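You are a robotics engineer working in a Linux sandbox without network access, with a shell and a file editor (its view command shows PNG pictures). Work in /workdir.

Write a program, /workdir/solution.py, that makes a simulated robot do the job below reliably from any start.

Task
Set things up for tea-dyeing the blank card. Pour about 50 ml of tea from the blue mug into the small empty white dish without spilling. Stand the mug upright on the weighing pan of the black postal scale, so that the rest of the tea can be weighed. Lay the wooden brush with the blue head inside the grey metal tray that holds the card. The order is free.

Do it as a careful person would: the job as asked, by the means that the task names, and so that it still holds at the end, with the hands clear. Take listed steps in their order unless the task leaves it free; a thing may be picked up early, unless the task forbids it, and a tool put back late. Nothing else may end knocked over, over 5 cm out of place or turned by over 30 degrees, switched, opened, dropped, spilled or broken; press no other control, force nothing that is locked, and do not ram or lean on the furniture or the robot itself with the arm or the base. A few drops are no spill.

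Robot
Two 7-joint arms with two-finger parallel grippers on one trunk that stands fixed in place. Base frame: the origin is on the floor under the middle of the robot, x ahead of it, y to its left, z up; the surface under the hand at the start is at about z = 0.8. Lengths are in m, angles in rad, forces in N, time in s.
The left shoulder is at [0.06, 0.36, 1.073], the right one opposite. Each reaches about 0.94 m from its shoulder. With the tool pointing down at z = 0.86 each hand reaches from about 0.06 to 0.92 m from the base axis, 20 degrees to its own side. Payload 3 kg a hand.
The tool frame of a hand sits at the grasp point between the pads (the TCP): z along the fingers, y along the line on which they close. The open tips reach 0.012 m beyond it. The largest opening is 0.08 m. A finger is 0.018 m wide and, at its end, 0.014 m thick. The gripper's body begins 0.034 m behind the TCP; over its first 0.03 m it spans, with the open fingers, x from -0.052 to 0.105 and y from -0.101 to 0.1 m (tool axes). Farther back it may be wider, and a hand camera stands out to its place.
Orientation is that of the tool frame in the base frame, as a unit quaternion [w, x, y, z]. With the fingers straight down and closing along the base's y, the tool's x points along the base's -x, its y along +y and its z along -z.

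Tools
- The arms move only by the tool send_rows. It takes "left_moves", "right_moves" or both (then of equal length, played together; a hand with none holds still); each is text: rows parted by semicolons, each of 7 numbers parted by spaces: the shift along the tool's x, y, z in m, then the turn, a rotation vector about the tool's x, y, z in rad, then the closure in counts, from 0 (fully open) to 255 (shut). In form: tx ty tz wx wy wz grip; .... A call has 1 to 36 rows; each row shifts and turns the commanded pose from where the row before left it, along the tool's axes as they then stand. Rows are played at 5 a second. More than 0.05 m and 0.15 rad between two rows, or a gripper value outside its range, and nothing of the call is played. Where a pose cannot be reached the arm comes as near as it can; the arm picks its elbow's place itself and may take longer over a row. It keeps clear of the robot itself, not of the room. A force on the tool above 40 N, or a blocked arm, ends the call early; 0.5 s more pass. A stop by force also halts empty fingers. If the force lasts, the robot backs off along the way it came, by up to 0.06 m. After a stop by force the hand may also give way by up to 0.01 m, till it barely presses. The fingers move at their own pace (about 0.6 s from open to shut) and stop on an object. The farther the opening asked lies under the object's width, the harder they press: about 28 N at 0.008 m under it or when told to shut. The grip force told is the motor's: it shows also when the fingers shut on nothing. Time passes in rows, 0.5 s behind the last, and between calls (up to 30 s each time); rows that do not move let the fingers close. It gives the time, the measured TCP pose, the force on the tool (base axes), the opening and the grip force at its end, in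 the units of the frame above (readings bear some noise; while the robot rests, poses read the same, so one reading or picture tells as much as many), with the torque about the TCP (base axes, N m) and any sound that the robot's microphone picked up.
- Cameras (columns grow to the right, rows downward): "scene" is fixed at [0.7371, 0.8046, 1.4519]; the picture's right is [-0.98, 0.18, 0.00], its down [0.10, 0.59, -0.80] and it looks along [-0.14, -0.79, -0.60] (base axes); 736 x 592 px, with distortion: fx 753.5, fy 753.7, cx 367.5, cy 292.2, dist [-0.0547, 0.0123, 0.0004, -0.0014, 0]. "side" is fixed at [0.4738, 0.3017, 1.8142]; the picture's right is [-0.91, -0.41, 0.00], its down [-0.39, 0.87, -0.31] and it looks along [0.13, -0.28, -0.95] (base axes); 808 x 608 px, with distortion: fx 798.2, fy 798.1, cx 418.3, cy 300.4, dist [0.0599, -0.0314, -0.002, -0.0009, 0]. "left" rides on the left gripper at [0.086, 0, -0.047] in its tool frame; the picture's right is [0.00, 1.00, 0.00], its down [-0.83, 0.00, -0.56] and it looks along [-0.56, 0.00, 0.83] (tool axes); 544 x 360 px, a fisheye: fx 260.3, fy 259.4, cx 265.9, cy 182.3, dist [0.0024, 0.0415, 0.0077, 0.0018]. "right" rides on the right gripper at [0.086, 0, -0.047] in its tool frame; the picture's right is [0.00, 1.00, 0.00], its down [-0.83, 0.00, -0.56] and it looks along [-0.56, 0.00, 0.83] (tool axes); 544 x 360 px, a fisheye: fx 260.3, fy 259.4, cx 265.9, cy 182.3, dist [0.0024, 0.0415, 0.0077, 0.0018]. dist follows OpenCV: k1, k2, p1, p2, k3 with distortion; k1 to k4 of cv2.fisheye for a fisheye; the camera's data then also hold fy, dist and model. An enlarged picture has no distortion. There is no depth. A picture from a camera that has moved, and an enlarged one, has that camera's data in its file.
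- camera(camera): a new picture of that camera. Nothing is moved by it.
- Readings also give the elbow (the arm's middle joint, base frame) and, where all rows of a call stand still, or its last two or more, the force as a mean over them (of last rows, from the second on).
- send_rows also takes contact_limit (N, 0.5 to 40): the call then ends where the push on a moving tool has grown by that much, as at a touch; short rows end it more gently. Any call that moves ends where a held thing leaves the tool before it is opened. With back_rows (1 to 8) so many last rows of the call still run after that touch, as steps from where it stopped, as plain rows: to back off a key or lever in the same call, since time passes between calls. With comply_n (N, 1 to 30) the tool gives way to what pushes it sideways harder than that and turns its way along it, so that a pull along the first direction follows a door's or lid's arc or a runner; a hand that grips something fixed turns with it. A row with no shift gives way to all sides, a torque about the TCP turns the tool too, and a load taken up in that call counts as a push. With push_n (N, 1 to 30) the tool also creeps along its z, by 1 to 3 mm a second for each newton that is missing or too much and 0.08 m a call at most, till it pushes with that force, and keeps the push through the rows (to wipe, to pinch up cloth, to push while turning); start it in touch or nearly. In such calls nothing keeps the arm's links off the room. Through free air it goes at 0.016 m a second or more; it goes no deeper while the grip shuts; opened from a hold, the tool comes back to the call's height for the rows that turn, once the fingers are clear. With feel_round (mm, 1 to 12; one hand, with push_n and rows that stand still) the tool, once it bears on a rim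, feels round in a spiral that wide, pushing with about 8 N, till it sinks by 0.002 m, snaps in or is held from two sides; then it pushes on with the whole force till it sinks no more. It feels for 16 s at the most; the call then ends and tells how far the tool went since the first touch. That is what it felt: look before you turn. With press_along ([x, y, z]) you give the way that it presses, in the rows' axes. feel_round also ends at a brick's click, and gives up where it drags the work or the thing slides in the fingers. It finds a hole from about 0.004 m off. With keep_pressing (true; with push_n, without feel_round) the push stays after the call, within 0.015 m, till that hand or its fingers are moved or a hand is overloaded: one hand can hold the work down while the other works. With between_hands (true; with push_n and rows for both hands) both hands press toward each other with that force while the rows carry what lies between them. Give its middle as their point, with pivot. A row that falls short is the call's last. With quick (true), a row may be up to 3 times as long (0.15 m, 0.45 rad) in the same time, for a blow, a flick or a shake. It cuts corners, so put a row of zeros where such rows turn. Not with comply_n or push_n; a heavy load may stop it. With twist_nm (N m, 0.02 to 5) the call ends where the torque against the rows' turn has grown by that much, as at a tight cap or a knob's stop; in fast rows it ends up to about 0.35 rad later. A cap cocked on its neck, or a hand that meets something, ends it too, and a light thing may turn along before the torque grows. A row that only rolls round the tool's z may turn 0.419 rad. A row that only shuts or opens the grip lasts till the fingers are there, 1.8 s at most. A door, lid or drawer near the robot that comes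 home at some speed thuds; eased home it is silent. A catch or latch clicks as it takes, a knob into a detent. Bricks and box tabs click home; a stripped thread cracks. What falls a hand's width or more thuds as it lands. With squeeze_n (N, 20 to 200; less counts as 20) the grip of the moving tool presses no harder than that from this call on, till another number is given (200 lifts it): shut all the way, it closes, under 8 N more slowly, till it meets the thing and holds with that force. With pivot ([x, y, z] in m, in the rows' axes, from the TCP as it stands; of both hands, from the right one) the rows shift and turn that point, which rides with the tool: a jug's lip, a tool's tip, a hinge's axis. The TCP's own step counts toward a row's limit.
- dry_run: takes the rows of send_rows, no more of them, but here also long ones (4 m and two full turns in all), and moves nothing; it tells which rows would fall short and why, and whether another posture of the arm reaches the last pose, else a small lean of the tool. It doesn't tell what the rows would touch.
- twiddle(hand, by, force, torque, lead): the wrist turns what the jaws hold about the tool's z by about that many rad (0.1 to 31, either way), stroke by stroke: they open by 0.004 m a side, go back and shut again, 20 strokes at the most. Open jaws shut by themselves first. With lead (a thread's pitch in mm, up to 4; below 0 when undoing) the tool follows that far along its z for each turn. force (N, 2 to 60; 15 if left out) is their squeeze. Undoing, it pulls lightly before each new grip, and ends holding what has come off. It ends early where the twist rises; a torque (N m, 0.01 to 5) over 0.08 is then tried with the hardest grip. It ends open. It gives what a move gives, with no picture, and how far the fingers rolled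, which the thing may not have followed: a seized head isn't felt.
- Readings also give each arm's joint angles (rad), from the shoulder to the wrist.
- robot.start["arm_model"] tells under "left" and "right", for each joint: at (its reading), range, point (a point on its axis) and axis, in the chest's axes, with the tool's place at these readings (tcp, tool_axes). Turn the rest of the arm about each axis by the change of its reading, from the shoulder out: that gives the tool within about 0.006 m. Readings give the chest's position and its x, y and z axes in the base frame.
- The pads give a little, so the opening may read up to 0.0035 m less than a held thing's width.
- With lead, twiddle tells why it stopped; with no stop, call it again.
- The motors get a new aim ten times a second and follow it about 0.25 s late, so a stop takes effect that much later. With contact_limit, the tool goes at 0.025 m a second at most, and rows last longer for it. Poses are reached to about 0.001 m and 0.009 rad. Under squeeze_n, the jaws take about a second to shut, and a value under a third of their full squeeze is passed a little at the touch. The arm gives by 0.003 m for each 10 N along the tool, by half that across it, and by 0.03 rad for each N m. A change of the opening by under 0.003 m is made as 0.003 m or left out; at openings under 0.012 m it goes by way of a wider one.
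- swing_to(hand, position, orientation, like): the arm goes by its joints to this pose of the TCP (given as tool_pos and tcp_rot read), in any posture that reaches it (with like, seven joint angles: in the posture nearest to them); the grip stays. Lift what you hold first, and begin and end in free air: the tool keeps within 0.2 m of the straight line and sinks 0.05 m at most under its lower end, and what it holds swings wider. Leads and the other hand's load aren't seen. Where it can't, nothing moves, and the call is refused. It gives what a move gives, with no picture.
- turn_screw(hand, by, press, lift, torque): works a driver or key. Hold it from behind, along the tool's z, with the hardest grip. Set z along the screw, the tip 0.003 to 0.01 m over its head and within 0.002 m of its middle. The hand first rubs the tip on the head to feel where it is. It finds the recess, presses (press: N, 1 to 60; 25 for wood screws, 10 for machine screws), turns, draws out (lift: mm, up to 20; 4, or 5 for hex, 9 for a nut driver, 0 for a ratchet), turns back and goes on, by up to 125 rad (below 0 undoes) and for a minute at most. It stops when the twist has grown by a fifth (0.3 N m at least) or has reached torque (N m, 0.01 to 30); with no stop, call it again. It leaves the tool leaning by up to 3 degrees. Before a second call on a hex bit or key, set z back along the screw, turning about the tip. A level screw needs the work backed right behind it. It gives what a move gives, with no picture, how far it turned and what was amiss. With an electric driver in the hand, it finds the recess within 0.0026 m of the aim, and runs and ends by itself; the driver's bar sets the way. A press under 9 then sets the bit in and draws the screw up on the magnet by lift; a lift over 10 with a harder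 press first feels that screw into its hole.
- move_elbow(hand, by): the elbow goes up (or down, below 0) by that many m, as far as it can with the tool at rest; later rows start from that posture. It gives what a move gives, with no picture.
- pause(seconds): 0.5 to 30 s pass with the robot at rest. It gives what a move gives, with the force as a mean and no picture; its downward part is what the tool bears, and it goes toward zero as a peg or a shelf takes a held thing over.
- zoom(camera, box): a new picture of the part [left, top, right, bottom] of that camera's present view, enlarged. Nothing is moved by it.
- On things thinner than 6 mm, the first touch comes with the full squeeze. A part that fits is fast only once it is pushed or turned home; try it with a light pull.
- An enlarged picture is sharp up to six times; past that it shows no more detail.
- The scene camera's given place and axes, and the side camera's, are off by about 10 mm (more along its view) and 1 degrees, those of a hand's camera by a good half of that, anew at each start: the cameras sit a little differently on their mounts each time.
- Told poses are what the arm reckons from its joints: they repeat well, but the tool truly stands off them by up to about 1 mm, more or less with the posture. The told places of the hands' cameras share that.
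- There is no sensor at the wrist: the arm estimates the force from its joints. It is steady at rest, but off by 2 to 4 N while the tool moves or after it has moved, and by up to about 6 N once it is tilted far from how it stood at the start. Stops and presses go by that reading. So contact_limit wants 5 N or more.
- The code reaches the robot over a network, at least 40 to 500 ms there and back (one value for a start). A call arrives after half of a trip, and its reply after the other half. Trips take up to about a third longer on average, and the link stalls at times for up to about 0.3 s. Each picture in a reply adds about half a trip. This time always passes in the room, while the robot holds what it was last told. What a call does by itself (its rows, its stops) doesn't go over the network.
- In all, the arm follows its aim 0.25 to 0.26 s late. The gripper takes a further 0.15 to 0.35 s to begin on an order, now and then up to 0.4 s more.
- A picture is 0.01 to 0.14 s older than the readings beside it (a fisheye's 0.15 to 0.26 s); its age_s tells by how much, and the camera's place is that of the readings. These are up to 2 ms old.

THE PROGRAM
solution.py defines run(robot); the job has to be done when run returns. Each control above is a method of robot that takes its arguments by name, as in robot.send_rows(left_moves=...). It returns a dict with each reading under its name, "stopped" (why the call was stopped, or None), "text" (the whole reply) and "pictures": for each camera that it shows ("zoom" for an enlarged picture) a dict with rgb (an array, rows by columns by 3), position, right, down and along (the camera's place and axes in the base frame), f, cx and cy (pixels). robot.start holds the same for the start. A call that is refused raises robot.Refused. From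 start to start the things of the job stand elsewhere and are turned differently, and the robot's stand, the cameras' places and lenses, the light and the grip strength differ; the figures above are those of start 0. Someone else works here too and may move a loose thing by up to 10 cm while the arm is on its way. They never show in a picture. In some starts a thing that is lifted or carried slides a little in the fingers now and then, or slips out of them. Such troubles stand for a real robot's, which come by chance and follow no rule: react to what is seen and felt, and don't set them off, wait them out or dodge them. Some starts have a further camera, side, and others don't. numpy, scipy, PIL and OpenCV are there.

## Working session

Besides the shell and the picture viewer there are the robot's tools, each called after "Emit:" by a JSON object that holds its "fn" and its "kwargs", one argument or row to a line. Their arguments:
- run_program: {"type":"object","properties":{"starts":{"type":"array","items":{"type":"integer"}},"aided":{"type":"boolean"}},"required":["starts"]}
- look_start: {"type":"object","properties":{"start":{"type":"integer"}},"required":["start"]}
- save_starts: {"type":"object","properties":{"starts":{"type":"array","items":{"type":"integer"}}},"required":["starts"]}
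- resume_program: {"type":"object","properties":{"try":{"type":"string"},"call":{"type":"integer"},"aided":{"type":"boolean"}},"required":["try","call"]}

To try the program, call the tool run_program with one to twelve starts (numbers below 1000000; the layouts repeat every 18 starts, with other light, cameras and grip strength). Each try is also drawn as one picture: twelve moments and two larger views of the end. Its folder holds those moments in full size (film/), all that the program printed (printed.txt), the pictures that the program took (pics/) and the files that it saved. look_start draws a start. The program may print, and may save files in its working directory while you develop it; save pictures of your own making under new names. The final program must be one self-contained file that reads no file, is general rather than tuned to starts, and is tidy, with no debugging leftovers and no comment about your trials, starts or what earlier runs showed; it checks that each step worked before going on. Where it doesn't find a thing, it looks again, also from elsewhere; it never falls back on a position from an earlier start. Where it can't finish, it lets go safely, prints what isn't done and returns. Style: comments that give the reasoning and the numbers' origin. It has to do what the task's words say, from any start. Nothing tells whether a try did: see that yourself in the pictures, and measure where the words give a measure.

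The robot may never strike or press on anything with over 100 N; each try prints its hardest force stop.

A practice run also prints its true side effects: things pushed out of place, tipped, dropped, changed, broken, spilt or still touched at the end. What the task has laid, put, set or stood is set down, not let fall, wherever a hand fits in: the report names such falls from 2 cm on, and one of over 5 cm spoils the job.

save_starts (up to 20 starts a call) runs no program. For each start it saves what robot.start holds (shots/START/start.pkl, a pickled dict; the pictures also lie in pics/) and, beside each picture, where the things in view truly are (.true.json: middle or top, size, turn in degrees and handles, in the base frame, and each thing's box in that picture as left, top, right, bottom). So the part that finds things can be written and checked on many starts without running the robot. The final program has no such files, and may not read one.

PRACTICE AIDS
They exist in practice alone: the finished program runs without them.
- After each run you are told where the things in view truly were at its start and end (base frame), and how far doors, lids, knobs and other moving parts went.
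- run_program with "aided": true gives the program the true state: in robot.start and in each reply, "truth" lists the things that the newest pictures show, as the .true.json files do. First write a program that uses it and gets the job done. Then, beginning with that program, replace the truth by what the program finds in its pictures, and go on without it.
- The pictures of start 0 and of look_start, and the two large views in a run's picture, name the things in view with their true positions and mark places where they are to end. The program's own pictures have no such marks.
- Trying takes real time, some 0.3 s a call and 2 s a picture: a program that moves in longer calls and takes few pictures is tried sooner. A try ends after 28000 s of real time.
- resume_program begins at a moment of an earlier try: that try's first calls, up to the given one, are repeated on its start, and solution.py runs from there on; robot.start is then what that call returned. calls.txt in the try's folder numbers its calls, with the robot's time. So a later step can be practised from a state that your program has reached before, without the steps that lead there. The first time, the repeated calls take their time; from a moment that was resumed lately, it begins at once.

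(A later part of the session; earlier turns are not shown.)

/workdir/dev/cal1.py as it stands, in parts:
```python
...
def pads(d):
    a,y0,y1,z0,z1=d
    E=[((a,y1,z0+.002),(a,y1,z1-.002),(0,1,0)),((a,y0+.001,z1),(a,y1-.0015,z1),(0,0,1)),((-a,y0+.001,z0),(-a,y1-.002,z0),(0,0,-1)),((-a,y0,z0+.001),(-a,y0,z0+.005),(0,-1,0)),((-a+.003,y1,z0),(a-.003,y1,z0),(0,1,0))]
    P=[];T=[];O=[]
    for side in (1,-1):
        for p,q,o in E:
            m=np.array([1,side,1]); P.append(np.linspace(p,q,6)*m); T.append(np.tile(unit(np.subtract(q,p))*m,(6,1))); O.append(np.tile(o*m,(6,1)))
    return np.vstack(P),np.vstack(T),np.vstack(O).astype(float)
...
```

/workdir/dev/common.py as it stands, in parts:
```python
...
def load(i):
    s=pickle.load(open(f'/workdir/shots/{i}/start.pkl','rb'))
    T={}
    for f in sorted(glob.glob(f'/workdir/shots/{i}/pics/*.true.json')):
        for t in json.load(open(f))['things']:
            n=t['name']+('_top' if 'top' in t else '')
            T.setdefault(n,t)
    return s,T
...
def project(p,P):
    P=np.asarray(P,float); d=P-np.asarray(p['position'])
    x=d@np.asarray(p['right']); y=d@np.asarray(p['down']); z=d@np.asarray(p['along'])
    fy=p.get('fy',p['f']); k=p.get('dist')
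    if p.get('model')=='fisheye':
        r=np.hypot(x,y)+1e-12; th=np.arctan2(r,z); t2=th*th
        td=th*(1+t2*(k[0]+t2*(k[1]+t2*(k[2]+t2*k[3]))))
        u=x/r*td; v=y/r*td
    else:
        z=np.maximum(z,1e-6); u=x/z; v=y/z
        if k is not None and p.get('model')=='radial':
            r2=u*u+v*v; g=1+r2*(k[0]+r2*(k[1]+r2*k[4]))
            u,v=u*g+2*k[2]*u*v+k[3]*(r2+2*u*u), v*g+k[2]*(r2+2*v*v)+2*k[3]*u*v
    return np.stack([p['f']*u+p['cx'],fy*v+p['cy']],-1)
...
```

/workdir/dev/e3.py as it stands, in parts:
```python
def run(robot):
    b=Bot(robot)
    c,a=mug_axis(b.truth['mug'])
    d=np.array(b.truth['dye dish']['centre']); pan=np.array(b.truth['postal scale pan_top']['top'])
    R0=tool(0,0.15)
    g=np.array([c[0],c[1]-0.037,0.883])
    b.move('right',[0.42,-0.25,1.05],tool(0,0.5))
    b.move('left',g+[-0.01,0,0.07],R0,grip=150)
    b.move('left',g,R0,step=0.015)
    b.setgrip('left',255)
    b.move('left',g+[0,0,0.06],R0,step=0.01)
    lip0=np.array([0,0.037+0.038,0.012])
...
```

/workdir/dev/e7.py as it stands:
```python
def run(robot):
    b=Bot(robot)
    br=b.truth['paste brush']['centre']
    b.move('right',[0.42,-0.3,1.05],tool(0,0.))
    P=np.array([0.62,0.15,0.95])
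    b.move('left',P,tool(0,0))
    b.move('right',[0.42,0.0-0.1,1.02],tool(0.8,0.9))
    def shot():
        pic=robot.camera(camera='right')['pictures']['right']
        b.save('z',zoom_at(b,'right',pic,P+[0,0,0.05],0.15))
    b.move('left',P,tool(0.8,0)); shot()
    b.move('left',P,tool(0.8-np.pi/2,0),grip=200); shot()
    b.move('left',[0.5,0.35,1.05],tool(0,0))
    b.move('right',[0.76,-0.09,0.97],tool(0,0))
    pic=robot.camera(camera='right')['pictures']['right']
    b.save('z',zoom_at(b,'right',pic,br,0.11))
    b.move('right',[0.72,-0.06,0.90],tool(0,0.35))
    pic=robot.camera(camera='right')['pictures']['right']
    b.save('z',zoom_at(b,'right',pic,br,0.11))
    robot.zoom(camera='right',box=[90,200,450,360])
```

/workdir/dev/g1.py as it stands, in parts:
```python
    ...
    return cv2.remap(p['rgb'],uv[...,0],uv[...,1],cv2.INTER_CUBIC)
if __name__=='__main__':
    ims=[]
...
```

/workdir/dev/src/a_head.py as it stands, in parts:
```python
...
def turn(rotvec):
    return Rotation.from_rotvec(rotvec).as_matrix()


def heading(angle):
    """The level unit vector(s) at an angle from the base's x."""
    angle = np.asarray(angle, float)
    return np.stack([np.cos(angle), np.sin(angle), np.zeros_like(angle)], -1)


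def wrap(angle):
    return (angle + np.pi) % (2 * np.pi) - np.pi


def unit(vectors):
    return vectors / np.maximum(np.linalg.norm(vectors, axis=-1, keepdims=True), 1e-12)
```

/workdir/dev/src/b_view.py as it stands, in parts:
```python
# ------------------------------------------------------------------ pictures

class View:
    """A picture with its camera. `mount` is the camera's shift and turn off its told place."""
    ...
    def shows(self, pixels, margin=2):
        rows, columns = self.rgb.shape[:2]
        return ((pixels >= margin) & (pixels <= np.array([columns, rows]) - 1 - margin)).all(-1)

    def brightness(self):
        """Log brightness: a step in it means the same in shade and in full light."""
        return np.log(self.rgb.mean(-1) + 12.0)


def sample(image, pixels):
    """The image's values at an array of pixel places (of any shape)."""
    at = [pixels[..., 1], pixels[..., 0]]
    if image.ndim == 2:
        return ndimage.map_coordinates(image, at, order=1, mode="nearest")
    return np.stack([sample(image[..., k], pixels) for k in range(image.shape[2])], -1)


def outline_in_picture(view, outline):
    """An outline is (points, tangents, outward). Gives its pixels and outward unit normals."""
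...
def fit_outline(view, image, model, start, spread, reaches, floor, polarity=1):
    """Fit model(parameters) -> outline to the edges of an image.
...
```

```bash
cd /workdir/dev; cat > src/c_cal.py <<'E'
# ------------------------------------------------------------------ the hand's own camera

# The camera's told axes (columns: right, down, along) and place in the tool frame.
CAMERA_AXES = np.array([[0.0, -0.8269, -0.5624], [1.0, 0.0, 0.0], [0.0, -0.5624, 0.8269]])
CAMERA_PLACE = np.array([0.0857, 0.0, -0.0478])
# The black pad of a fully open finger, as a box in the tool frame (measured in its pictures).
PAD_X, PAD_INNER, PAD_OUTER, PAD_TOP, PAD_END = 0.0092, 0.0401, 0.0485, -0.0065, 0.0075


def pad_outline():
    """The edges of both pads that the camera sees against something lighter."""
    x, inner, outer, top, end = PAD_X, PAD_INNER, PAD_OUTER, PAD_TOP, PAD_END
    edges = [((x, outer, top + 0.002), (x, outer, end - 0.002), (0, 1, 0)),
             ((x, inner + 0.001, end), (x, outer - 0.0015, end), (0, 0, 1)),
             ((-x, inner + 0.001, top), (-x, outer - 0.002, top), (0, 0, -1)),
             ((-x, inner, top + 0.001), (-x, inner, top + 0.005), (0, -1, 0)),
             ((0.003 - x, outer, top), (x - 0.003, outer, top), (0, 1, 0))]
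    rows = [np.array([point, unit(np.subtract(last, first)), outward]) * (1, side, 1)
            for side in (1, -1) for first, last, outward in edges
            for point in np.linspace(first, last, 6)]
    return tuple(np.stack(rows, 1))


def measure_mount(picture):
    """How the camera sits off its told place, from where it sees the open fingers' pads.

    The told place is off by up to 15 mm. Tied to the pads, whatever lies near the fingers is
    measured to about a millimetre. Gives the mount and the share of the pads' edges found.
    """
    view = View({**picture, "position": np.zeros(3), "right": (1, 0, 0), "down": (0, 1, 0),
                 "along": (0, 0, 1)})
    points, tangents, outward = pad_outline()

    def model(mount):
        axes = CAMERA_AXES @ turn(mount[3:])
        return (points - CAMERA_PLACE - CAMERA_AXES @ mount[:3]) @ axes, tangents @ axes, outward @ axes

    image = cv2.GaussianBlur(view.brightness(), (0, 0), 0.7)
    across, along = np.arange(-0.012, 0.0121, 0.001), np.arange(-0.020, 0.0201, 0.002)
    shifts = np.stack(np.meshgrid(across, across, along), -1).reshape(-1, 3)
    normals = outline_in_picture(view, model(np.zeros(6)))[1]
    pixels = view.pixels(model(np.zeros(6))[0] - shifts[:, None])
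    step = sample(image, pixels + 2.5 * normals) - sample(image, pixels - 2.5 * normals)
    start = np.r_[shifts[np.clip(step, -0.5, 0.7).mean(1).argmax()], np.zeros(3)]
    mount, on_edge = fit_outline(view, image, model, start, [0.005] * 6, (4, 2, 2), 0.05)
    return mount, on_edge.mean()


def clear_of_hand(view, points):
    """Which points the camera sees, past its own open fingers and the gripper's body."""
    sight = unit((np.asarray(points) - view.position) @ view.axes)
    in_tool = sight @ CAMERA_AXES.T
    # Where the line of sight crosses the plane of the fingers.
    crossing = CAMERA_PLACE + in_tool * (CAMERA_PLACE[0] / np.maximum(-in_tool[..., :1], 1e-6))
    y, z = np.abs(crossing[..., 1]), crossing[..., 2]
    hidden = (z < -0.022) | ((z < 0.020) & (y > 0.028) & (y < 0.085))
    return view.shows(view.pixels(points)) & (sight[..., 2] > 0.38) & ~hidden


E
cat > src/d_find.py <<'E'
# ------------------------------------------------------------------ the things (sizes in m)

COUNTER_Z = 0.8
COUNTER_DEPTH = 0.45
MUG_HEIGHT, MUG_RADIUS, MUG_BORE = 0.095, 0.0385, 0.0343
MUG_GLAZE = 0.0367          # radius at which the blue glaze meets the white on top of the rim
# The middle line of the handle: distance from the mug's axis, height over its foot.
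MUG_HANDLE = np.array([(0.047, 0.081), (0.056, 0.081), (0.065, 0.074), (0.071, 0.060),
                       (0.069, 0.046), (0.060, 0.033), (0.049, 0.026)])
DISH_HEIGHT, DISH_RADIUS = 0.030, 0.042
SCALE_SIZE, SCALE_HEIGHT = (0.22, 0.17), 0.018
SCALE_DISPLAY, SCALE_PAN = -0.086, 0.018    # their middles along the scale's length
TRAY_SIZE, TRAY_HEIGHT = (0.24, 0.18), 0.014
CARD_SIZE = (0.127, 0.089)
BRUSH_LENGTH, BRUSH_HEAD, BRUSH_THICKNESS = 0.206, 0.054, 0.008


class Thing:
    """Where something stands: `place` (x, y, z), its `yaw`, and whatever else was measured."""

    def __init__(self, place, yaw=0.0, **more):
        self.place, self.yaw = np.array(place, float), float(yaw)
        self.__dict__.update(more)

    def local(self, points):
        """Points in the thing's own level axes."""
        return (np.asarray(points) - self.place) @ turn(self.yaw * UP)


def colour_masks(view):
    """Which pixels are of the colours looked for, with the light's colour cast taken out."""
    logs = np.log(cv2.GaussianBlur(view.rgb, (0, 0), 0.6) + 8.0)
    level = logs.mean(-1)
    # The room is white and grey for the most part; burnt-out pixels no longer show the cast.
    lit = (level > np.percentile(level, 40)) & (view.rgb.max(-1) < 250)
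    lit &= np.ptp(logs, axis=-1) < 0.4
    red, green, blue = np.moveaxis(logs - (np.median((logs - level[..., None])[lit], 0) if lit.any() else 0), -1, 0)
    return {"blue": (blue - red > 0.33) & (green - red > 0.0) & (blue - green > 0.15),
            "wood": (red - blue > 0.5) & (red - green > 0.15) & (green - blue > 0.2),
            "purple": (blue - green > 0.35) & (red - green > 0.15),
            "green": (green - red > 0.25) & (green - blue > 0.2),
            "tea": (red - blue > 0.3) & (red - green > 0.15)}


class Survey:
    """Several pictures laid over one another as a map of the counter, seen from above."""

    CELL = 0.002
    XS, YS = np.arange(0.30, 1.04, CELL), np.arange(-0.62, 0.66, CELL)

    def __init__(self, views):
        self.views = views
        self.masks = [colour_masks(view) for view in views]
        self.cells = np.stack([*np.meshgrid(self.XS, self.YS, indexing="ij"),
                               np.zeros((len(self.XS), len(self.YS)))], -1)
        self.laid = {}

    def lay(self, images, height):
        """Each view's image at that height over the counter, and where the view has sight."""
        if height not in self.laid:
            points = self.cells + (COUNTER_Z + height) * UP
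            self.laid[height] = ([view.pixels(points).astype(np.float32) for view in self.views],
                                 np.array([clear_of_hand(view, points) for view in self.views]))
        pixels, seen = self.laid[height]
        return np.array([cv2.remap(image.astype(np.float32), at, None, cv2.INTER_LINEAR)
                         for image, at in zip(images, pixels)]), seen

    def colour(self, name, height):
        """The share of the views in which each cell has that colour."""
        maps, seen = self.lay([masks[name] for masks in self.masks], height)
        return (maps * seen).sum(0) / np.maximum(seen.sum(0), 1)

    def edges(self, height):
        """Edge strength (0 to 1) with the doubled angle of the edge's normal, as two layers.

        Doubling makes it blind to which side is lighter, since glare turns the tray from dark to
        white; faint edges count almost as much as strong ones, since the dish is white on white.
        """
        maps, seen = self.lay([view.brightness() for view in self.views], height)
        total = np.zeros(maps.shape[1:], complex)
        for image, mask in zip(maps, seen):
            slope = ndimage.gaussian_filter(image, 0.7, (1, 0)) + 1j * ndimage.gaussian_filter(image, 0.7, (0, 1))
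            total += mask * slope ** 2 / (np.abs(slope) ** 2 + 0.02 ** 2)
        total /= np.maximum(seen.sum(0), 1)
        return [cv2.GaussianBlur(layer.astype(np.float32), (0, 0), 0.8) for layer in (total.real, total.imag)]

    def match(self, edges, outline):
        """For each cell, how well an outline centred there lies along the edges (up to 1)."""
        points, _, outward = outline
        spots = np.rint(points[:, :2] / self.CELL).astype(int)
        half = np.abs(spots).max()
        doubled = (outward[:, 0] + 1j * outward[:, 1]) ** 2 / len(points)
        score = 0
        for layer, weights in zip(edges, (doubled.real, doubled.imag)):
            kernel = np.zeros((2 * half + 1,) * 2, np.float32)
            np.add.at(kernel, tuple((spots + half).T), weights)
            score = score + cv2.filter2D(layer, -1, kernel, borderType=cv2.BORDER_CONSTANT)
        return score

    def best(self, score, allowed, height):
        cell = np.unravel_index(np.where(allowed, score, -1).argmax(), score.shape)
        return self.cells[cell] + (COUNTER_Z + height) * UP, score[cell] if allowed[cell] else -1

    def best_rectangle(self, size, height, allowed):
        edges = self.edges(height)
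        found = [(*self.best(self.match(edges, rectangle_outline((0, 0, 0), yaw, size)), allowed, height), yaw)
                 for yaw in np.radians(np.arange(-90, 90, 2))]
        place, score, yaw = max(found, key=lambda one: one[1])
        return Thing(place, yaw, score=score)

    def off(self, thing, size, margin):
        """The cells that are further than `margin` outside a rectangular thing."""
        if thing is None:
            return np.ones(self.cells.shape[:2], bool)
        return (np.abs(thing.local(self.cells)[..., :2]) > np.array(size) / 2 + margin).any(-1)

    def blobs(self, mask):
        """The connected patches of a mask as arrays of cells, largest first."""
        labels, count = ndimage.label(mask, np.ones((3, 3)))
        sizes = np.bincount(labels.ravel(), minlength=count + 1)[1:]
        return [self.cells[labels == label + 1] for label in np.argsort(-sizes)[:6]]


def rectangle_outline(place, yaw, size, gap=0.004):
    """A level rectangle's sides, short of the corners, which may be rounded."""
    rows = []
    for side in range(4):
        outward, along = heading(yaw + side * np.pi / 2), heading(yaw + (side + 1) * np.pi / 2)
        half = size[1 - side % 2] / 2 - 0.012
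        rows += [(place + outward * size[side % 2] / 2 + along * at, along, outward)
                 for at in np.arange(-half, half, gap)]
    return tuple(np.stack(rows, 1))


def circle_outline(centre, radius, axes=np.eye(3), angles=np.linspace(0, 2 * np.pi, 120, endpoint=False)):
    outward = heading(angles) @ axes.T
    return centre + radius * outward, heading(angles + np.pi / 2) @ axes.T, outward


def find_wall(survey):
    """The x of the wall: of two long edges a counter's depth apart, the far one."""
    middle = np.abs(survey.YS - 0.05) < 0.35
    lines = np.clip(survey.edges(0.0)[0][:, middle].mean(1), 0, None)
    lines = ndimage.maximum_filter1d(lines, 3)
    depth = round(COUNTER_DEPTH / survey.CELL)
    pairs = np.sqrt(lines[depth:]) + np.sqrt(lines[:-depth])
    return survey.XS[depth + ndimage.uniform_filter1d(pairs, 3).argmax()]


def find_scale(survey, on_counter):
    """The scale, with its yaw pointing from the display to the pan; None if it isn't seen."""
    maps, seen = survey.lay([view.brightness() for view in survey.views], SCALE_HEIGHT)
    # Glare lies elsewhere in each view, so the darkest view tells the top's own shade.
    shade = np.array([image - np.median(image[mask & on_counter]) if (mask & on_counter).any() else image
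                      for image, mask in zip(maps, seen)])
    shade = np.where(seen, shade, 0.0).min(0)
    dark = ndimage.uniform_filter((shade < -1.0).astype(float), round(0.14 / survey.CELL))
    scale = survey.best_rectangle(SCALE_SIZE, SCALE_HEIGHT, on_counter & (dark > 0.5))
    if scale.score < 0.35:
        return None
    local = scale.local(survey.cells)
    ends = [np.median(shade[(np.abs(local[..., 0] - side * SCALE_DISPLAY) < 0.010) & (np.abs(local[..., 1]) < 0.026)])
            for side in (1, -1)]
    if ends[1] > ends[0]:
        scale.yaw = wrap(scale.yaw + np.pi)
    return scale


def find_tray(survey, on_counter, scale):
    """The tray: a rectangle of its size, not the scale, with the card's outline inside."""
    tray = survey.best_rectangle(TRAY_SIZE, TRAY_HEIGHT, on_counter & survey.off(scale, SCALE_SIZE, 0.06))
    return tray if tray.score > 0.3 else None


def find_dishes(survey, on_counter, scale, tray, mug):
    """Places that may be the dish, the likeliest first: rings of its rim's size and height."""
    score = survey.match(survey.edges(DISH_HEIGHT), circle_outline(np.zeros(3), DISH_RADIUS - 0.001))
    allowed = on_counter & survey.off(scale, SCALE_SIZE, 0.01) & survey.off(tray, TRAY_SIZE, 0.01)
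    allowed &= survey.off(mug, (0, 0), 0.05)
    dishes = []
    for _ in range(3):
        place, fit = survey.best(score, allowed, DISH_HEIGHT)
        if fit > 0.2:
            dishes.append(Thing(place, score=fit))
            allowed = allowed & survey.off(dishes[-1], (0, 0), 0.05)
    return dishes


def find_mug(survey, on_counter):
    """The mug: `place` is the middle of its rim and `yaw` points to its handle; or None."""
    blobs = survey.blobs(on_counter & (survey.colour("blue", 0.045) > 0.6))
    # The brush's head is blue too, but covers less than 20 square centimetres.
    if not blobs or len(blobs[0]) * survey.CELL ** 2 < 0.0020:
        return None
    steps = np.arange(-0.05, 0.0501, 0.0025)
    feet = blobs[0].mean(0) + COUNTER_Z * UP + np.stack(np.meshgrid(steps, steps, [0.0]), -1).reshape(-1, 3)
    votes, counts = 0, 0
    for view, masks in zip(survey.views, survey.masks):
        facing = np.arctan2(*(view.position - feet.mean(0))[1::-1])
        front = heading(facing + np.radians(np.arange(-75, 76, 25)))
        flanks = heading(facing + np.radians([-90, 90]))
        # Blue on the wall that faces the camera; not blue beside it, before it, or in the opening.
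        inside = [front * MUG_RADIUS + height * UP for height in (0.010, 0.035, 0.060, 0.087)]
        outside = [flanks * (MUG_RADIUS + 0.006) + height * UP for height in (0.015, 0.04, 0.06, 0.08)]
        outside += [front * (MUG_RADIUS + 0.006), front * 0.030 + MUG_HEIGHT * UP]
        for offsets, sign in ((inside, 1), (outside, -1)):
            points = feet[:, None] + np.vstack(offsets)
            seen = clear_of_hand(view, points)
            blue = sample(masks["blue"].astype(np.float32), view.pixels(points))
            votes, counts = votes + (sign * (2 * blue - 1) * seen).sum(1), counts + seen.sum(1)
    best = votes.argmax()
    if votes[best] < max(20, 0.5 * counts[best]):
        return None
    return Thing(feet[best] + MUG_HEIGHT * UP, handle_yaw(survey.views, survey.masks, feet[best]),
                 score=votes[best] / counts[best])


def handle_yaw(views, all_masks, foot):
    """The direction in which a handle would explain the blue seen outside the mug's body."""
    yaws = np.radians(np.arange(0, 360, 4))
    arcs = foot + heading(yaws)[:, None] * MUG_HANDLE[:, :1] + MUG_HANDLE[:, 1:] * UP
    body = np.vstack([circle_outline(foot + height * UP, MUG_RADIUS + 0.003)[0] for height in (0, MUG_HEIGHT)])
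    votes = np.zeros(len(yaws))
    for view, masks in zip(views, all_masks):
        covered = np.zeros(view.rgb.shape[:2], np.float32)
        cv2.fillConvexPoly(covered, cv2.convexHull(np.rint(view.pixels(body)).astype(np.int32)), 1.0)
        pixels = view.pixels(arcs)
        telling = clear_of_hand(view, arcs) & (sample(covered, pixels) < 0.5)
        votes += ((2 * sample(masks["blue"].astype(np.float32), pixels) - 1) * telling).sum(1)
    return wrap(yaws[ndimage.gaussian_filter1d(votes, 1.5, mode="wrap").argmax()])


def find_brush(survey, on_counter):
    """The brush: `place` is its middle and `yaw` points to its head; or None."""
    wood, blue = (survey.colour(name, BRUSH_THICKNESS * 0.75) for name in ("wood", "blue"))
    best = None
    for blob in survey.blobs(on_counter & (ndimage.gaussian_filter(wood, 0.8) > 0.4)):
        if len(blob) < 60:
            break
        axis = np.linalg.svd(blob - blob.mean(0), full_matrices=False)[2][0]
        for ahead in (axis, -axis):
            aside = np.cross(UP, ahead)
            middles = blob.mean(0) + np.arange(-0.06, 0.11, 0.001)[:, None] * ahead

            def share(layer, first, last, width):
                strip = (np.linspace(first, last, 12)[:, None, None] * ahead
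                         + np.array([-width, 0, width])[:, None] * aside).reshape(-1, 3)
                cells = ((middles[:, None] + strip)[..., :2] - survey.cells[0, 0, :2]) / survey.CELL
                return sample(layer, cells[..., ::-1]).mean(1)

            # Wood from the tail to the neck and no further, then blue to the tip.
            tail, neck, tip = -BRUSH_LENGTH / 2, BRUSH_LENGTH / 2 - BRUSH_HEAD, BRUSH_LENGTH / 2
            handle, head = share(wood, tail + 0.015, neck, 0.003), share(blue, neck, tip, 0.008)
            ends = (share(wood, neck - 0.01, neck, 0.003) - share(wood, neck, neck + 0.01, 0.003)
                    + share(wood, tail, tail + 0.02, 0.003) - share(wood, tail - 0.02, tail, 0.003))
            score = handle + 0.5 * head + 0.25 * ends
            at = score.argmax()
            if handle[at] > 0.45 and head[at] > 0.3 and (best is None or score[at] > best.score):
                best = Thing(middles[at] + (COUNTER_Z + BRUSH_THICKNESS / 2) * UP,
                             np.arctan2(ahead[1], ahead[0]), score=score[at])
    return best


def find_bystanders(survey, on_counter):
    """What else stands high enough to meet the hand, as upright cylinders (radius, height)."""
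    found = []
    # The spray bottle is 0.1 m wide and 0.225 m tall; the sponge 0.09 by 0.06 m and 0.032 m tall.
    for colour, level, radius, height in (("purple", 0.04, 0.062, 0.23), ("green", 0.03, 0.058, 0.033)):
        for blob in survey.blobs(on_counter & (survey.colour(colour, level) > 0.6))[:1]:
            if len(blob) * survey.CELL ** 2 > 0.001:
                found.append(Thing(blob.mean(0) + COUNTER_Z * UP, radius=radius, height=height, colour=colour))
    return found


E
cat > t_find.py <<'E'
import sys, time, os, pickle
from common import load
for f in ['a_head','b_view','c_cal','d_find']: exec(open(f'src/{f}.py').read())
def truth(i):
    T={}
    for k in (i%18,i%18+18,i%18+36):
        for n,t in load(k)[1].items(): T.setdefault(n,t)
    return T
def report(i,S):
    T=truth(i); t0=time.time()
    wall=find_wall(S); on=(S.cells[...,0]<wall-0.004)&(S.cells[...,0]>wall-0.45)
    sc=find_scale(S,on); tr=find_tray(S,on,sc); mug=find_mug(S,on); ds=find_dishes(S,on,sc,tr,mug); br=find_brush(S,on); by=find_bystanders(S,on)
    def e(th,n,per=360,dy=0):
        if th is None: return n[:4]+' NONE'
        if n not in T: return n[:4]+' ? %.2f'%th.score
        c=np.array(T[n]['centre']); y=T[n]['yaw']
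        if n=='mug': c=c-0.019*heading(np.radians(y))
        d=(th.place-c)[:2]*1000
        return '%s %3.0f %3.0f %4.0f %.2f'%(n[-4:],d[0],d[1],(np.degrees(th.yaw)-y-dy+per/2)%per-per/2 if per else 0,th.score)
    bt=[b for b in by if b.colour=='purple']
    bo=np.round((bt[0].place-T['spray bottle']['centre'])[:2]*1000) if bt and 'spray bottle' in T else len(bt)
    print('%3d w%.3f'%(i,wall),e(sc,'postal scale',360,90),e(tr,'dyeing tray',180),e(mug,'mug'),e(ds[0] if ds else None,'dye dish',0),'%.2f'%(ds[1].score if len(ds)>1 else 0),e(br,'paste brush'),bo,len(by),sep='|',flush=True)
if __name__=='__main__':
    M=pickle.load(open('mounts.pkl','rb')) if os.path.exists('mounts.pkl') else {}
    for i in eval(sys.argv[1]):
        s,_=load(i)
        for h in ['left','right']:
            if (i,h) not in M: M[i,h]=measure_mount(s['pictures'][h])[0]
        report(i,Survey([View(s['pictures'][h],M[i,h]) for h in ['left','right']]))
    pickle.dump(M,open('mounts.pkl','wb'))
E
time python3 t_find.py "range(36)"
```

```text
  0 w0.944|cale   0   0    0 0.87|tray   0  -1    1 0.76|mug   4  -1   -4 0.81|dish  -1  -1    0 0.61|0.48|rush   2  -5   -2 1.57|[ 27. -37.]|2
  1 w0.894|cale   0  -2    0 0.88|tray   1   1    1 0.77|mug   8   3 -141 0.82|dish   1  -1    0 0.56|0.51|rush   3   7    1 1.69|[ 32. -23.]|2
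  2 w0.894|cale  -1   0    0 0.80|tray   1   3    1 0.74|mug   6  -0   -2 0.71|dish   1   1    0 0.72|0.54|rush   1   3    1 1.69|[ 18. -18.]|2
  3 w0.930|cale  -4   0    0 0.84|tray  -2   0    0 0.81|mug  -1   6   -5 0.74|dish  -2   2    0 0.65|0.47|rush   9  -4   -0 1.69|[ 27. -19.]|2
  4 w0.894|cale   0  -3    0 0.87|tray   0  -5    0 0.86|mug   4  -4   -5 0.77|dish   2  -1    0 0.73|0.46|rush  -0  -2    0 1.74|[ 20. -21.]|2
  5 w0.846|cale   2   0    0 0.80|tray   2   2    0 0.83|mug   6   0    4 0.73|dish   2   0    0 0.71|0.57|rush   0  -0   -0 1.77|[ 22. -25.]|2
  6 w0.880|cale   0   0    0 0.83|tray  -2   0    0 0.81|mug   5  -5  162 0.71|dish   0   0    0 0.69|0.48|rush  -3   5    0 1.68|[-25.  10.]|2
  7 w0.896|cale   0  -2    0 0.86|tray   0   2    0 0.79|mug  12   2    9 0.83|dish   2   0    0 0.58|0.48|rush   8  -9   -0 1.62|[ 45. -53.]|2
  8 w0.896|cale   2   3    0 0.87|tray  -1   0    0 0.84|mug   8   4   -2 0.81|dish   2   3    0 0.49|0.48|rush   9   1    2 1.79|[ 33. -18.]|2
  9 w0.942|cale   0   0    0 0.86|tray  -1   1    0 0.75|mug   7   5    7 0.74|dish   0   0    0 0.59|0.53|rush  -1  -6    0 1.72|[ 27. -24.]|2
 10 w0.844|cale   2  -3    0 0.86|tray  -1   0    0 0.59|mug   4   2   -3 0.76|dish   0  -1    0 0.74|0.49|rush   2  -7    0 1.67|[ 26. -38.]|2
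 11 w0.930|cale  -6   0    0 0.82|tray  -2   1    0 0.64|mug  -0   4    8 0.75|dish  -2   2    0 0.59|0.49|rush  -3  -7   -0 1.47|[ 23. -26.]|2
 12 w0.900|cale  -2   0    0 0.61|tray   2   0    0 0.57|mug  -0  -2    0 0.70|dish   0   2    0 0.66|0.53|rush  -1   3    0 1.76|[ 31. -26.]|2
 13 w0.894|cale   0  -3    0 0.86|tray   0  -3    0 0.77|mug   8  -1   11 0.77|dish   2  -1    0 0.57|0.49|rush   2   3    1 1.79|[ 22. -20.]|2
 14 w0.894|cale  -2  -1    0 0.84|tray   0  -1    0 0.66|mug   2   4    2 0.76|dish   0   1    0 0.66|0.49|rush   4  -5    0 1.73|[ 22. -23.]|2
 15 w0.834|cale   0  -2    0 0.84|tray  -2   0   -1 0.68|mug  -3  -1    4 0.76|dish   2  -2    0 0.65|0.56|rush  -4  -7   -0 1.76|1|2
 16 w0.944|cale   0   0    0 0.77|tray   2   0    0 0.68|mug   1  -1   -4 0.76|dish   2   0    0 0.62|0.52|rush   9   8    2 1.59|1|2
 17 w0.880|cale  -2  -2    0 0.79|tray  -2  -2    0 0.76|mug  -3  -1   -4 0.73|dish   0  -2    0 0.60|0.48|rush  -7   0   -0 1.38|[ 46. -56.]|2
 18 w0.944|cale  -2  -2    0 0.86|tray   0  -1   -1 0.78|mug  -3  -3   -4 0.79|dish  -1  -1    0 0.61|0.53|rush  -4  -8   -1 1.69|[ 30. -47.]|2
 19 w0.894|cale  -4   0    0 0.84|tray  -1   3    1 0.70|mug   0   6    3 0.68|dish  -1   1    0 0.62|0.49|rush   2   2    1 1.69|[ 24. -19.]|2
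 20 w0.896|cale   3  -2    0 0.88|tray   1   1   -1 0.70|mug   8  -3   -2 0.79|dish   3  -1    0 0.57|0.53|rush   0   3    1 1.76|[ 22. -23.]|2
 21 w0.948|cale   2   0    0 0.80|tray   0  -2    0 0.88|mug   7  -2   11 0.73|dish   2   2    0 0.65|0.47|rush  17  -7    0 1.55|[ 36. -25.]|2
 22 w0.896|cale   0  -3    0 0.84|tray  -2  -3    0 0.83|mug   4  -6   -5 0.77|dish   0  -1    0 0.53|0.46|rush  -1   1    0 1.66|[ 57. -90.]|2
 23 w0.844|cale   0   0    0 0.79|tray  -2   0    0 0.60|mug   6   2    8 0.69|dish 174 426    0 0.49|0.47|rush  -2  -3   -1 1.62|[ 21. -21.]|2
 24 w0.882|cale  -2   2    0 0.86|tray  -2   6    0 0.69|mug   1  -0   -2 0.80|dish   0   0    0 0.67|0.47|rush  -3   5   -0 1.70|[ 33. -29.]|2
 25 w0.892|cale   0  -2    0 0.86|tray  -2  -2    0 0.80|mug   5   2    5 0.78|dish   0   0    0 0.66|0.54|rush   2  -7   -1 1.73|[ 39. -63.]|2
 26 w0.892|cale   0  -1    0 0.85|tray  -1  -2    0 0.84|mug   2   2    2 0.77|dish   0   1    0 0.63|0.53|rush   5  -1    1 1.76|[ 21. -24.]|2
 27 w0.946|cale   2   0    0 0.84|tray   1  -1    0 0.81|mug   7  -1    3 0.75|dish   2   0    0 0.65|0.42|rush   3  -5   -1 1.67|[ 28. -20.]|2
 28 w0.832|cale  -2  -1    0 0.69|tray   1   0    0 0.68|mug   2   8    1 0.79|dish   0   1    0 0.58|0.54|rush   1  -4    0 1.73|[ 21. -21.]|2
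 29 w0.932|cale   0   0    0 0.85|tray   0   1    0 0.79|mug   4   2    0 0.76|dish   2   2    0 0.64|0.61|rush   9 -11    0 1.46|[-46.   8.]|2
 30 w0.880|cale  -2   0    0 0.86|tray  -2   0    0 0.77|mug   3  -4   -4 0.75|dish  -2   0    0 0.66|0.47|rush  -2   3    0 1.75|[ 46. -75.]|2
 31 w0.896|cale   4  -1    0 0.77|tray   2  -1    0 0.82|mug  12  -2    7 0.81|dish   4  -3    0 0.60|0.46|rush   2   1   -1 1.83|[ 29. -22.]|2
 32 w0.884|cale  -2  -1    0 0.86|tray  -2  -3    0 0.69|mug   3   1    2 0.78|dish   0  -1    0 0.65|0.55|rush   3 -10   -0 1.71|[ 30. -34.]|2
 33 w0.846|cale   2  -2    0 0.85|tray   2  -2    1 0.58|mug   9   5 -168 0.77|dish   2   0    0 0.59|0.49|rush  -1  -9   -0 1.77|1|2
 34 w0.946|cale  -2  -2    0 0.70|tray   0   4    0 0.80|mug   9   6   56 0.69|dish   0   2    0 0.63|0.44|rush   8   0    1 1.44|1|2
 35 w0.896|cale   2  -2    0 0.84|tray   2   0    0 0.72|mug   6   5    0 0.80|dish   2   0    0 0.63|0.45|rush  -0   1    0 1.56|[ 57. -70.]|2
real	3m32.270s
user	3m24.831s
sys	0m8.052s
```

```bash
cd /workdir; ls dev dev/src; wc -l dev/src/*
```

```text
dev:
base0.py
cal1.py
common.py
e1.py
e2.py
e3.py
e4.py
e5.py
e6.py
e7.py
g1.py
hand.png
m.png
m2.png
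mont.py
montr.py
mounts.pkl
scene0.png
scene1.png
scene2.png
src
t_find.py
top.png

dev/src:
a_head.py
b_view.py
c_cal.py
d_find.py
   28 dev/src/a_head.py
   90 dev/src/b_view.py
   59 dev/src/c_cal.py
  274 dev/src/d_find.py
  451 total
```

```bash
cd /workdir/dev/src; cat a_head.py b_view.py c_cal.py
```

```text
"""Set things up for tea-dyeing: pour 50 ml of tea, weigh the mug, lay the brush in the tray."""
import cv2
import numpy as np
from scipy import ndimage
from scipy.optimize import brentq, least_squares
from scipy.spatial.transform import Rotation

UP = np.array([0.0, 0.0, 1.0])


def turn(rotvec):
    return Rotation.from_rotvec(rotvec).as_matrix()


def heading(angle):
    """The level unit vector(s) at an angle from the base's x."""
    angle = np.asarray(angle, float)
    return np.stack([np.cos(angle), np.sin(angle), np.zeros_like(angle)], -1)


def wrap(angle):
    return (angle + np.pi) % (2 * np.pi) - np.pi


def unit(vectors):
    return vectors / np.maximum(np.linalg.norm(vectors, axis=-1, keepdims=True), 1e-12)


# ------------------------------------------------------------------ pictures

class View:
    """A picture with its camera. `mount` is the camera's shift and turn off its told place."""

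    def __init__(self, picture, mount=np.zeros(6)):
        self.picture = picture
        self.rgb = np.asarray(picture["rgb"], np.float32)
        axes = np.array([picture["right"], picture["down"], picture["along"]], float).T
        axes = Rotation.from_matrix(axes).as_matrix()
        self.position = np.array(picture["position"], float) + axes @ mount[:3]
        self.axes = axes @ turn(mount[3:])
        self.focal = np.array([picture["f"], picture.get("fy", picture["f"])], float)
        self.centre = np.array([picture["cx"], picture["cy"]], float)
        self.fisheye = picture.get("model") == "fisheye"

    def pixels(self, points):
        local = (np.asarray(points, float) - self.position) @ self.axes
        if self.fisheye:
            across = np.hypot(local[..., 0], local[..., 1]) + 1e-12
            angle = np.arctan2(across, local[..., 2])
            bent = angle * np.polyval([*self.picture["dist"][3::-1], 1.0], angle ** 2)
            flat = local[..., :2] * (bent / across)[..., None]
        else:
            flat = local[..., :2] / np.maximum(local[..., 2:], 1e-4)
        return flat * self.focal + self.centre

    def shows(self, pixels, margin=2):
        rows, columns = self.rgb.shape[:2]
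        return ((pixels >= margin) & (pixels <= np.array([columns, rows]) - 1 - margin)).all(-1)

    def brightness(self):
        """Log brightness: a step in it means the same in shade and in full light."""
        return np.log(self.rgb.mean(-1) + 12.0)


def sample(image, pixels):
    """The image's values at an array of pixel places (of any shape)."""
    at = [pixels[..., 1], pixels[..., 0]]
    if image.ndim == 2:
        return ndimage.map_coordinates(image, at, order=1, mode="nearest")
    return np.stack([sample(image[..., k], pixels) for k in range(image.shape[2])], -1)


def outline_in_picture(view, outline):
    """An outline is (points, tangents, outward). Gives its pixels and outward unit normals."""
    points, tangents, outward = outline
    pixels = view.pixels(points)
    along = unit(view.pixels(points + 1e-4 * tangents) - pixels)
    normals = np.stack([along[..., 1], -along[..., 0]], -1)
    side = ((view.pixels(points + 1e-4 * outward) - pixels) * normals).sum(-1)
    return pixels, normals * np.where(side < 0, -1.0, 1.0)[..., None]


def fit_outline(view, image, model, start, spread, reaches, floor, polarity=1):
    """Fit model(parameters) -> outline to the edges of an image.

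    Each round looks `reach` pixels to either side of every outline point for the steepest step
    (rising outward with polarity 1, of either sign with 0) and solves for the parameters, which
    are held near `start` within `spread`. Gives them, and for each point whether it lies on a
    step of at least `floor` a pixel.
    """
    start, spread = np.array(start, float), np.array(spread, float)
    found = start.copy()
    for reach in reaches:
        pixels, normals = outline_in_picture(view, model(found))
        offsets = np.arange(-reach - 1, reach + 1.01, 0.5)
        profile = sample(image, pixels[:, None] + offsets[:, None] * normals[:, None])
        slope = np.gradient(profile, 0.5, axis=1)
        slope = np.abs(slope) if polarity == 0 else polarity * slope
        slope = ndimage.gaussian_filter1d(slope, 1.0, axis=1, mode="nearest")
        best = slope[:, 1:-1].argmax(1) + 1
        before, peak, after = (slope[np.arange(len(best)), best + k] for k in (-1, 0, 1))
        fraction = np.clip(0.5 * (after - before) / np.maximum(2 * peak - before - after, 1e-9), -1, 1)
        edges = pixels + (offsets[best] + 0.5 * fraction)[:, None] * normals
        usable = (peak > floor) & view.shows(edges)

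        def misfit(scaled):
            return ((view.pixels(model(start + scaled * spread)[0]) - edges) * normals).sum(-1)

        def residuals(scaled, width=max(0.5, reach / 4)):
            # Cauchy weighting of the edges alone: stray edges count little, the prior in full.
            off = misfit(scaled)[usable]
            return np.r_[np.sign(off) * 2 * width * np.sqrt(np.log1p((off / width) ** 2)), scaled]

        scaled = least_squares(residuals, (found - start) / spread, max_nfev=15).x
        found = start + scaled * spread
    return found, usable & (np.abs(misfit(scaled)) < max(1.0, reaches[-1] / 2))


# ------------------------------------------------------------------ the hand's own camera

# The camera's told axes (columns: right, down, along) and place in the tool frame.
CAMERA_AXES = np.array([[0.0, -0.8269, -0.5624], [1.0, 0.0, 0.0], [0.0, -0.5624, 0.8269]])
CAMERA_PLACE = np.array([0.0857, 0.0, -0.0478])
# The black pad of a fully open finger, as a box in the tool frame (measured in its pictures).
PAD_X, PAD_INNER, PAD_OUTER, PAD_TOP, PAD_END = 0.0092, 0.0401, 0.0485, -0.0065, 0.0075


def pad_outline():
    """The edges of both pads that the camera sees against something lighter."""
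    x, inner, outer, top, end = PAD_X, PAD_INNER, PAD_OUTER, PAD_TOP, PAD_END
    edges = [((x, outer, top + 0.002), (x, outer, end - 0.002), (0, 1, 0)),
             ((x, inner + 0.001, end), (x, outer - 0.0015, end), (0, 0, 1)),
             ((-x, inner + 0.001, top), (-x, outer - 0.002, top), (0, 0, -1)),
             ((-x, inner, top + 0.001), (-x, inner, top + 0.005), (0, -1, 0)),
             ((0.003 - x, outer, top), (x - 0.003, outer, top), (0, 1, 0))]
    rows = [np.array([point, unit(np.subtract(last, first)), outward]) * (1, side, 1)
            for side in (1, -1) for first, last, outward in edges
            for point in np.linspace(first, last, 6)]
    return tuple(np.stack(rows, 1))


def measure_mount(picture):
    """How the camera sits off its told place, from where it sees the open fingers' pads.

    The told place is off by up to 15 mm. Tied to the pads, whatever lies near the fingers is
    measured to about a millimetre. Gives the mount and the share of the pads' edges found.
    """
    view = View({**picture, "position": np.zeros(3), "right": (1, 0, 0), "down": (0, 1, 0),
                 "along": (0, 0, 1)})
    points, tangents, outward = pad_outline()

    def model(mount):
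        axes = CAMERA_AXES @ turn(mount[3:])
        return (points - CAMERA_PLACE - CAMERA_AXES @ mount[:3]) @ axes, tangents @ axes, outward @ axes

    image = cv2.GaussianBlur(view.brightness(), (0, 0), 0.7)
    across, along = np.arange(-0.012, 0.0121, 0.001), np.arange(-0.020, 0.0201, 0.002)
    shifts = np.stack(np.meshgrid(across, across, along), -1).reshape(-1, 3)
    normals = outline_in_picture(view, model(np.zeros(6)))[1]
    pixels = view.pixels(model(np.zeros(6))[0] - shifts[:, None])
    step = sample(image, pixels + 2.5 * normals) - sample(image, pixels - 2.5 * normals)
    start = np.r_[shifts[np.clip(step, -0.5, 0.7).mean(1).argmax()], np.zeros(3)]
    mount, on_edge = fit_outline(view, image, model, start, [0.005] * 6, (4, 2, 2), 0.05)
    return mount, on_edge.mean()


def clear_of_hand(view, points):
    """Which points the camera sees, past its own open fingers and the gripper's body."""
    sight = unit((np.asarray(points) - view.position) @ view.axes)
    in_tool = sight @ CAMERA_AXES.T
    # Where the line of sight crosses the plane of the fingers.
    crossing = CAMERA_PLACE + in_tool * (CAMERA_PLACE[0] / np.maximum(-in_tool[..., :1], 1e-6))
    y, z = np.abs(crossing[..., 1]), crossing[..., 2]
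    hidden = (z < -0.022) | ((z < 0.020) & (y > 0.028) & (y < 0.085))
    return view.shows(view.pixels(points)) & (sight[..., 2] > 0.38) & ~hidden
```

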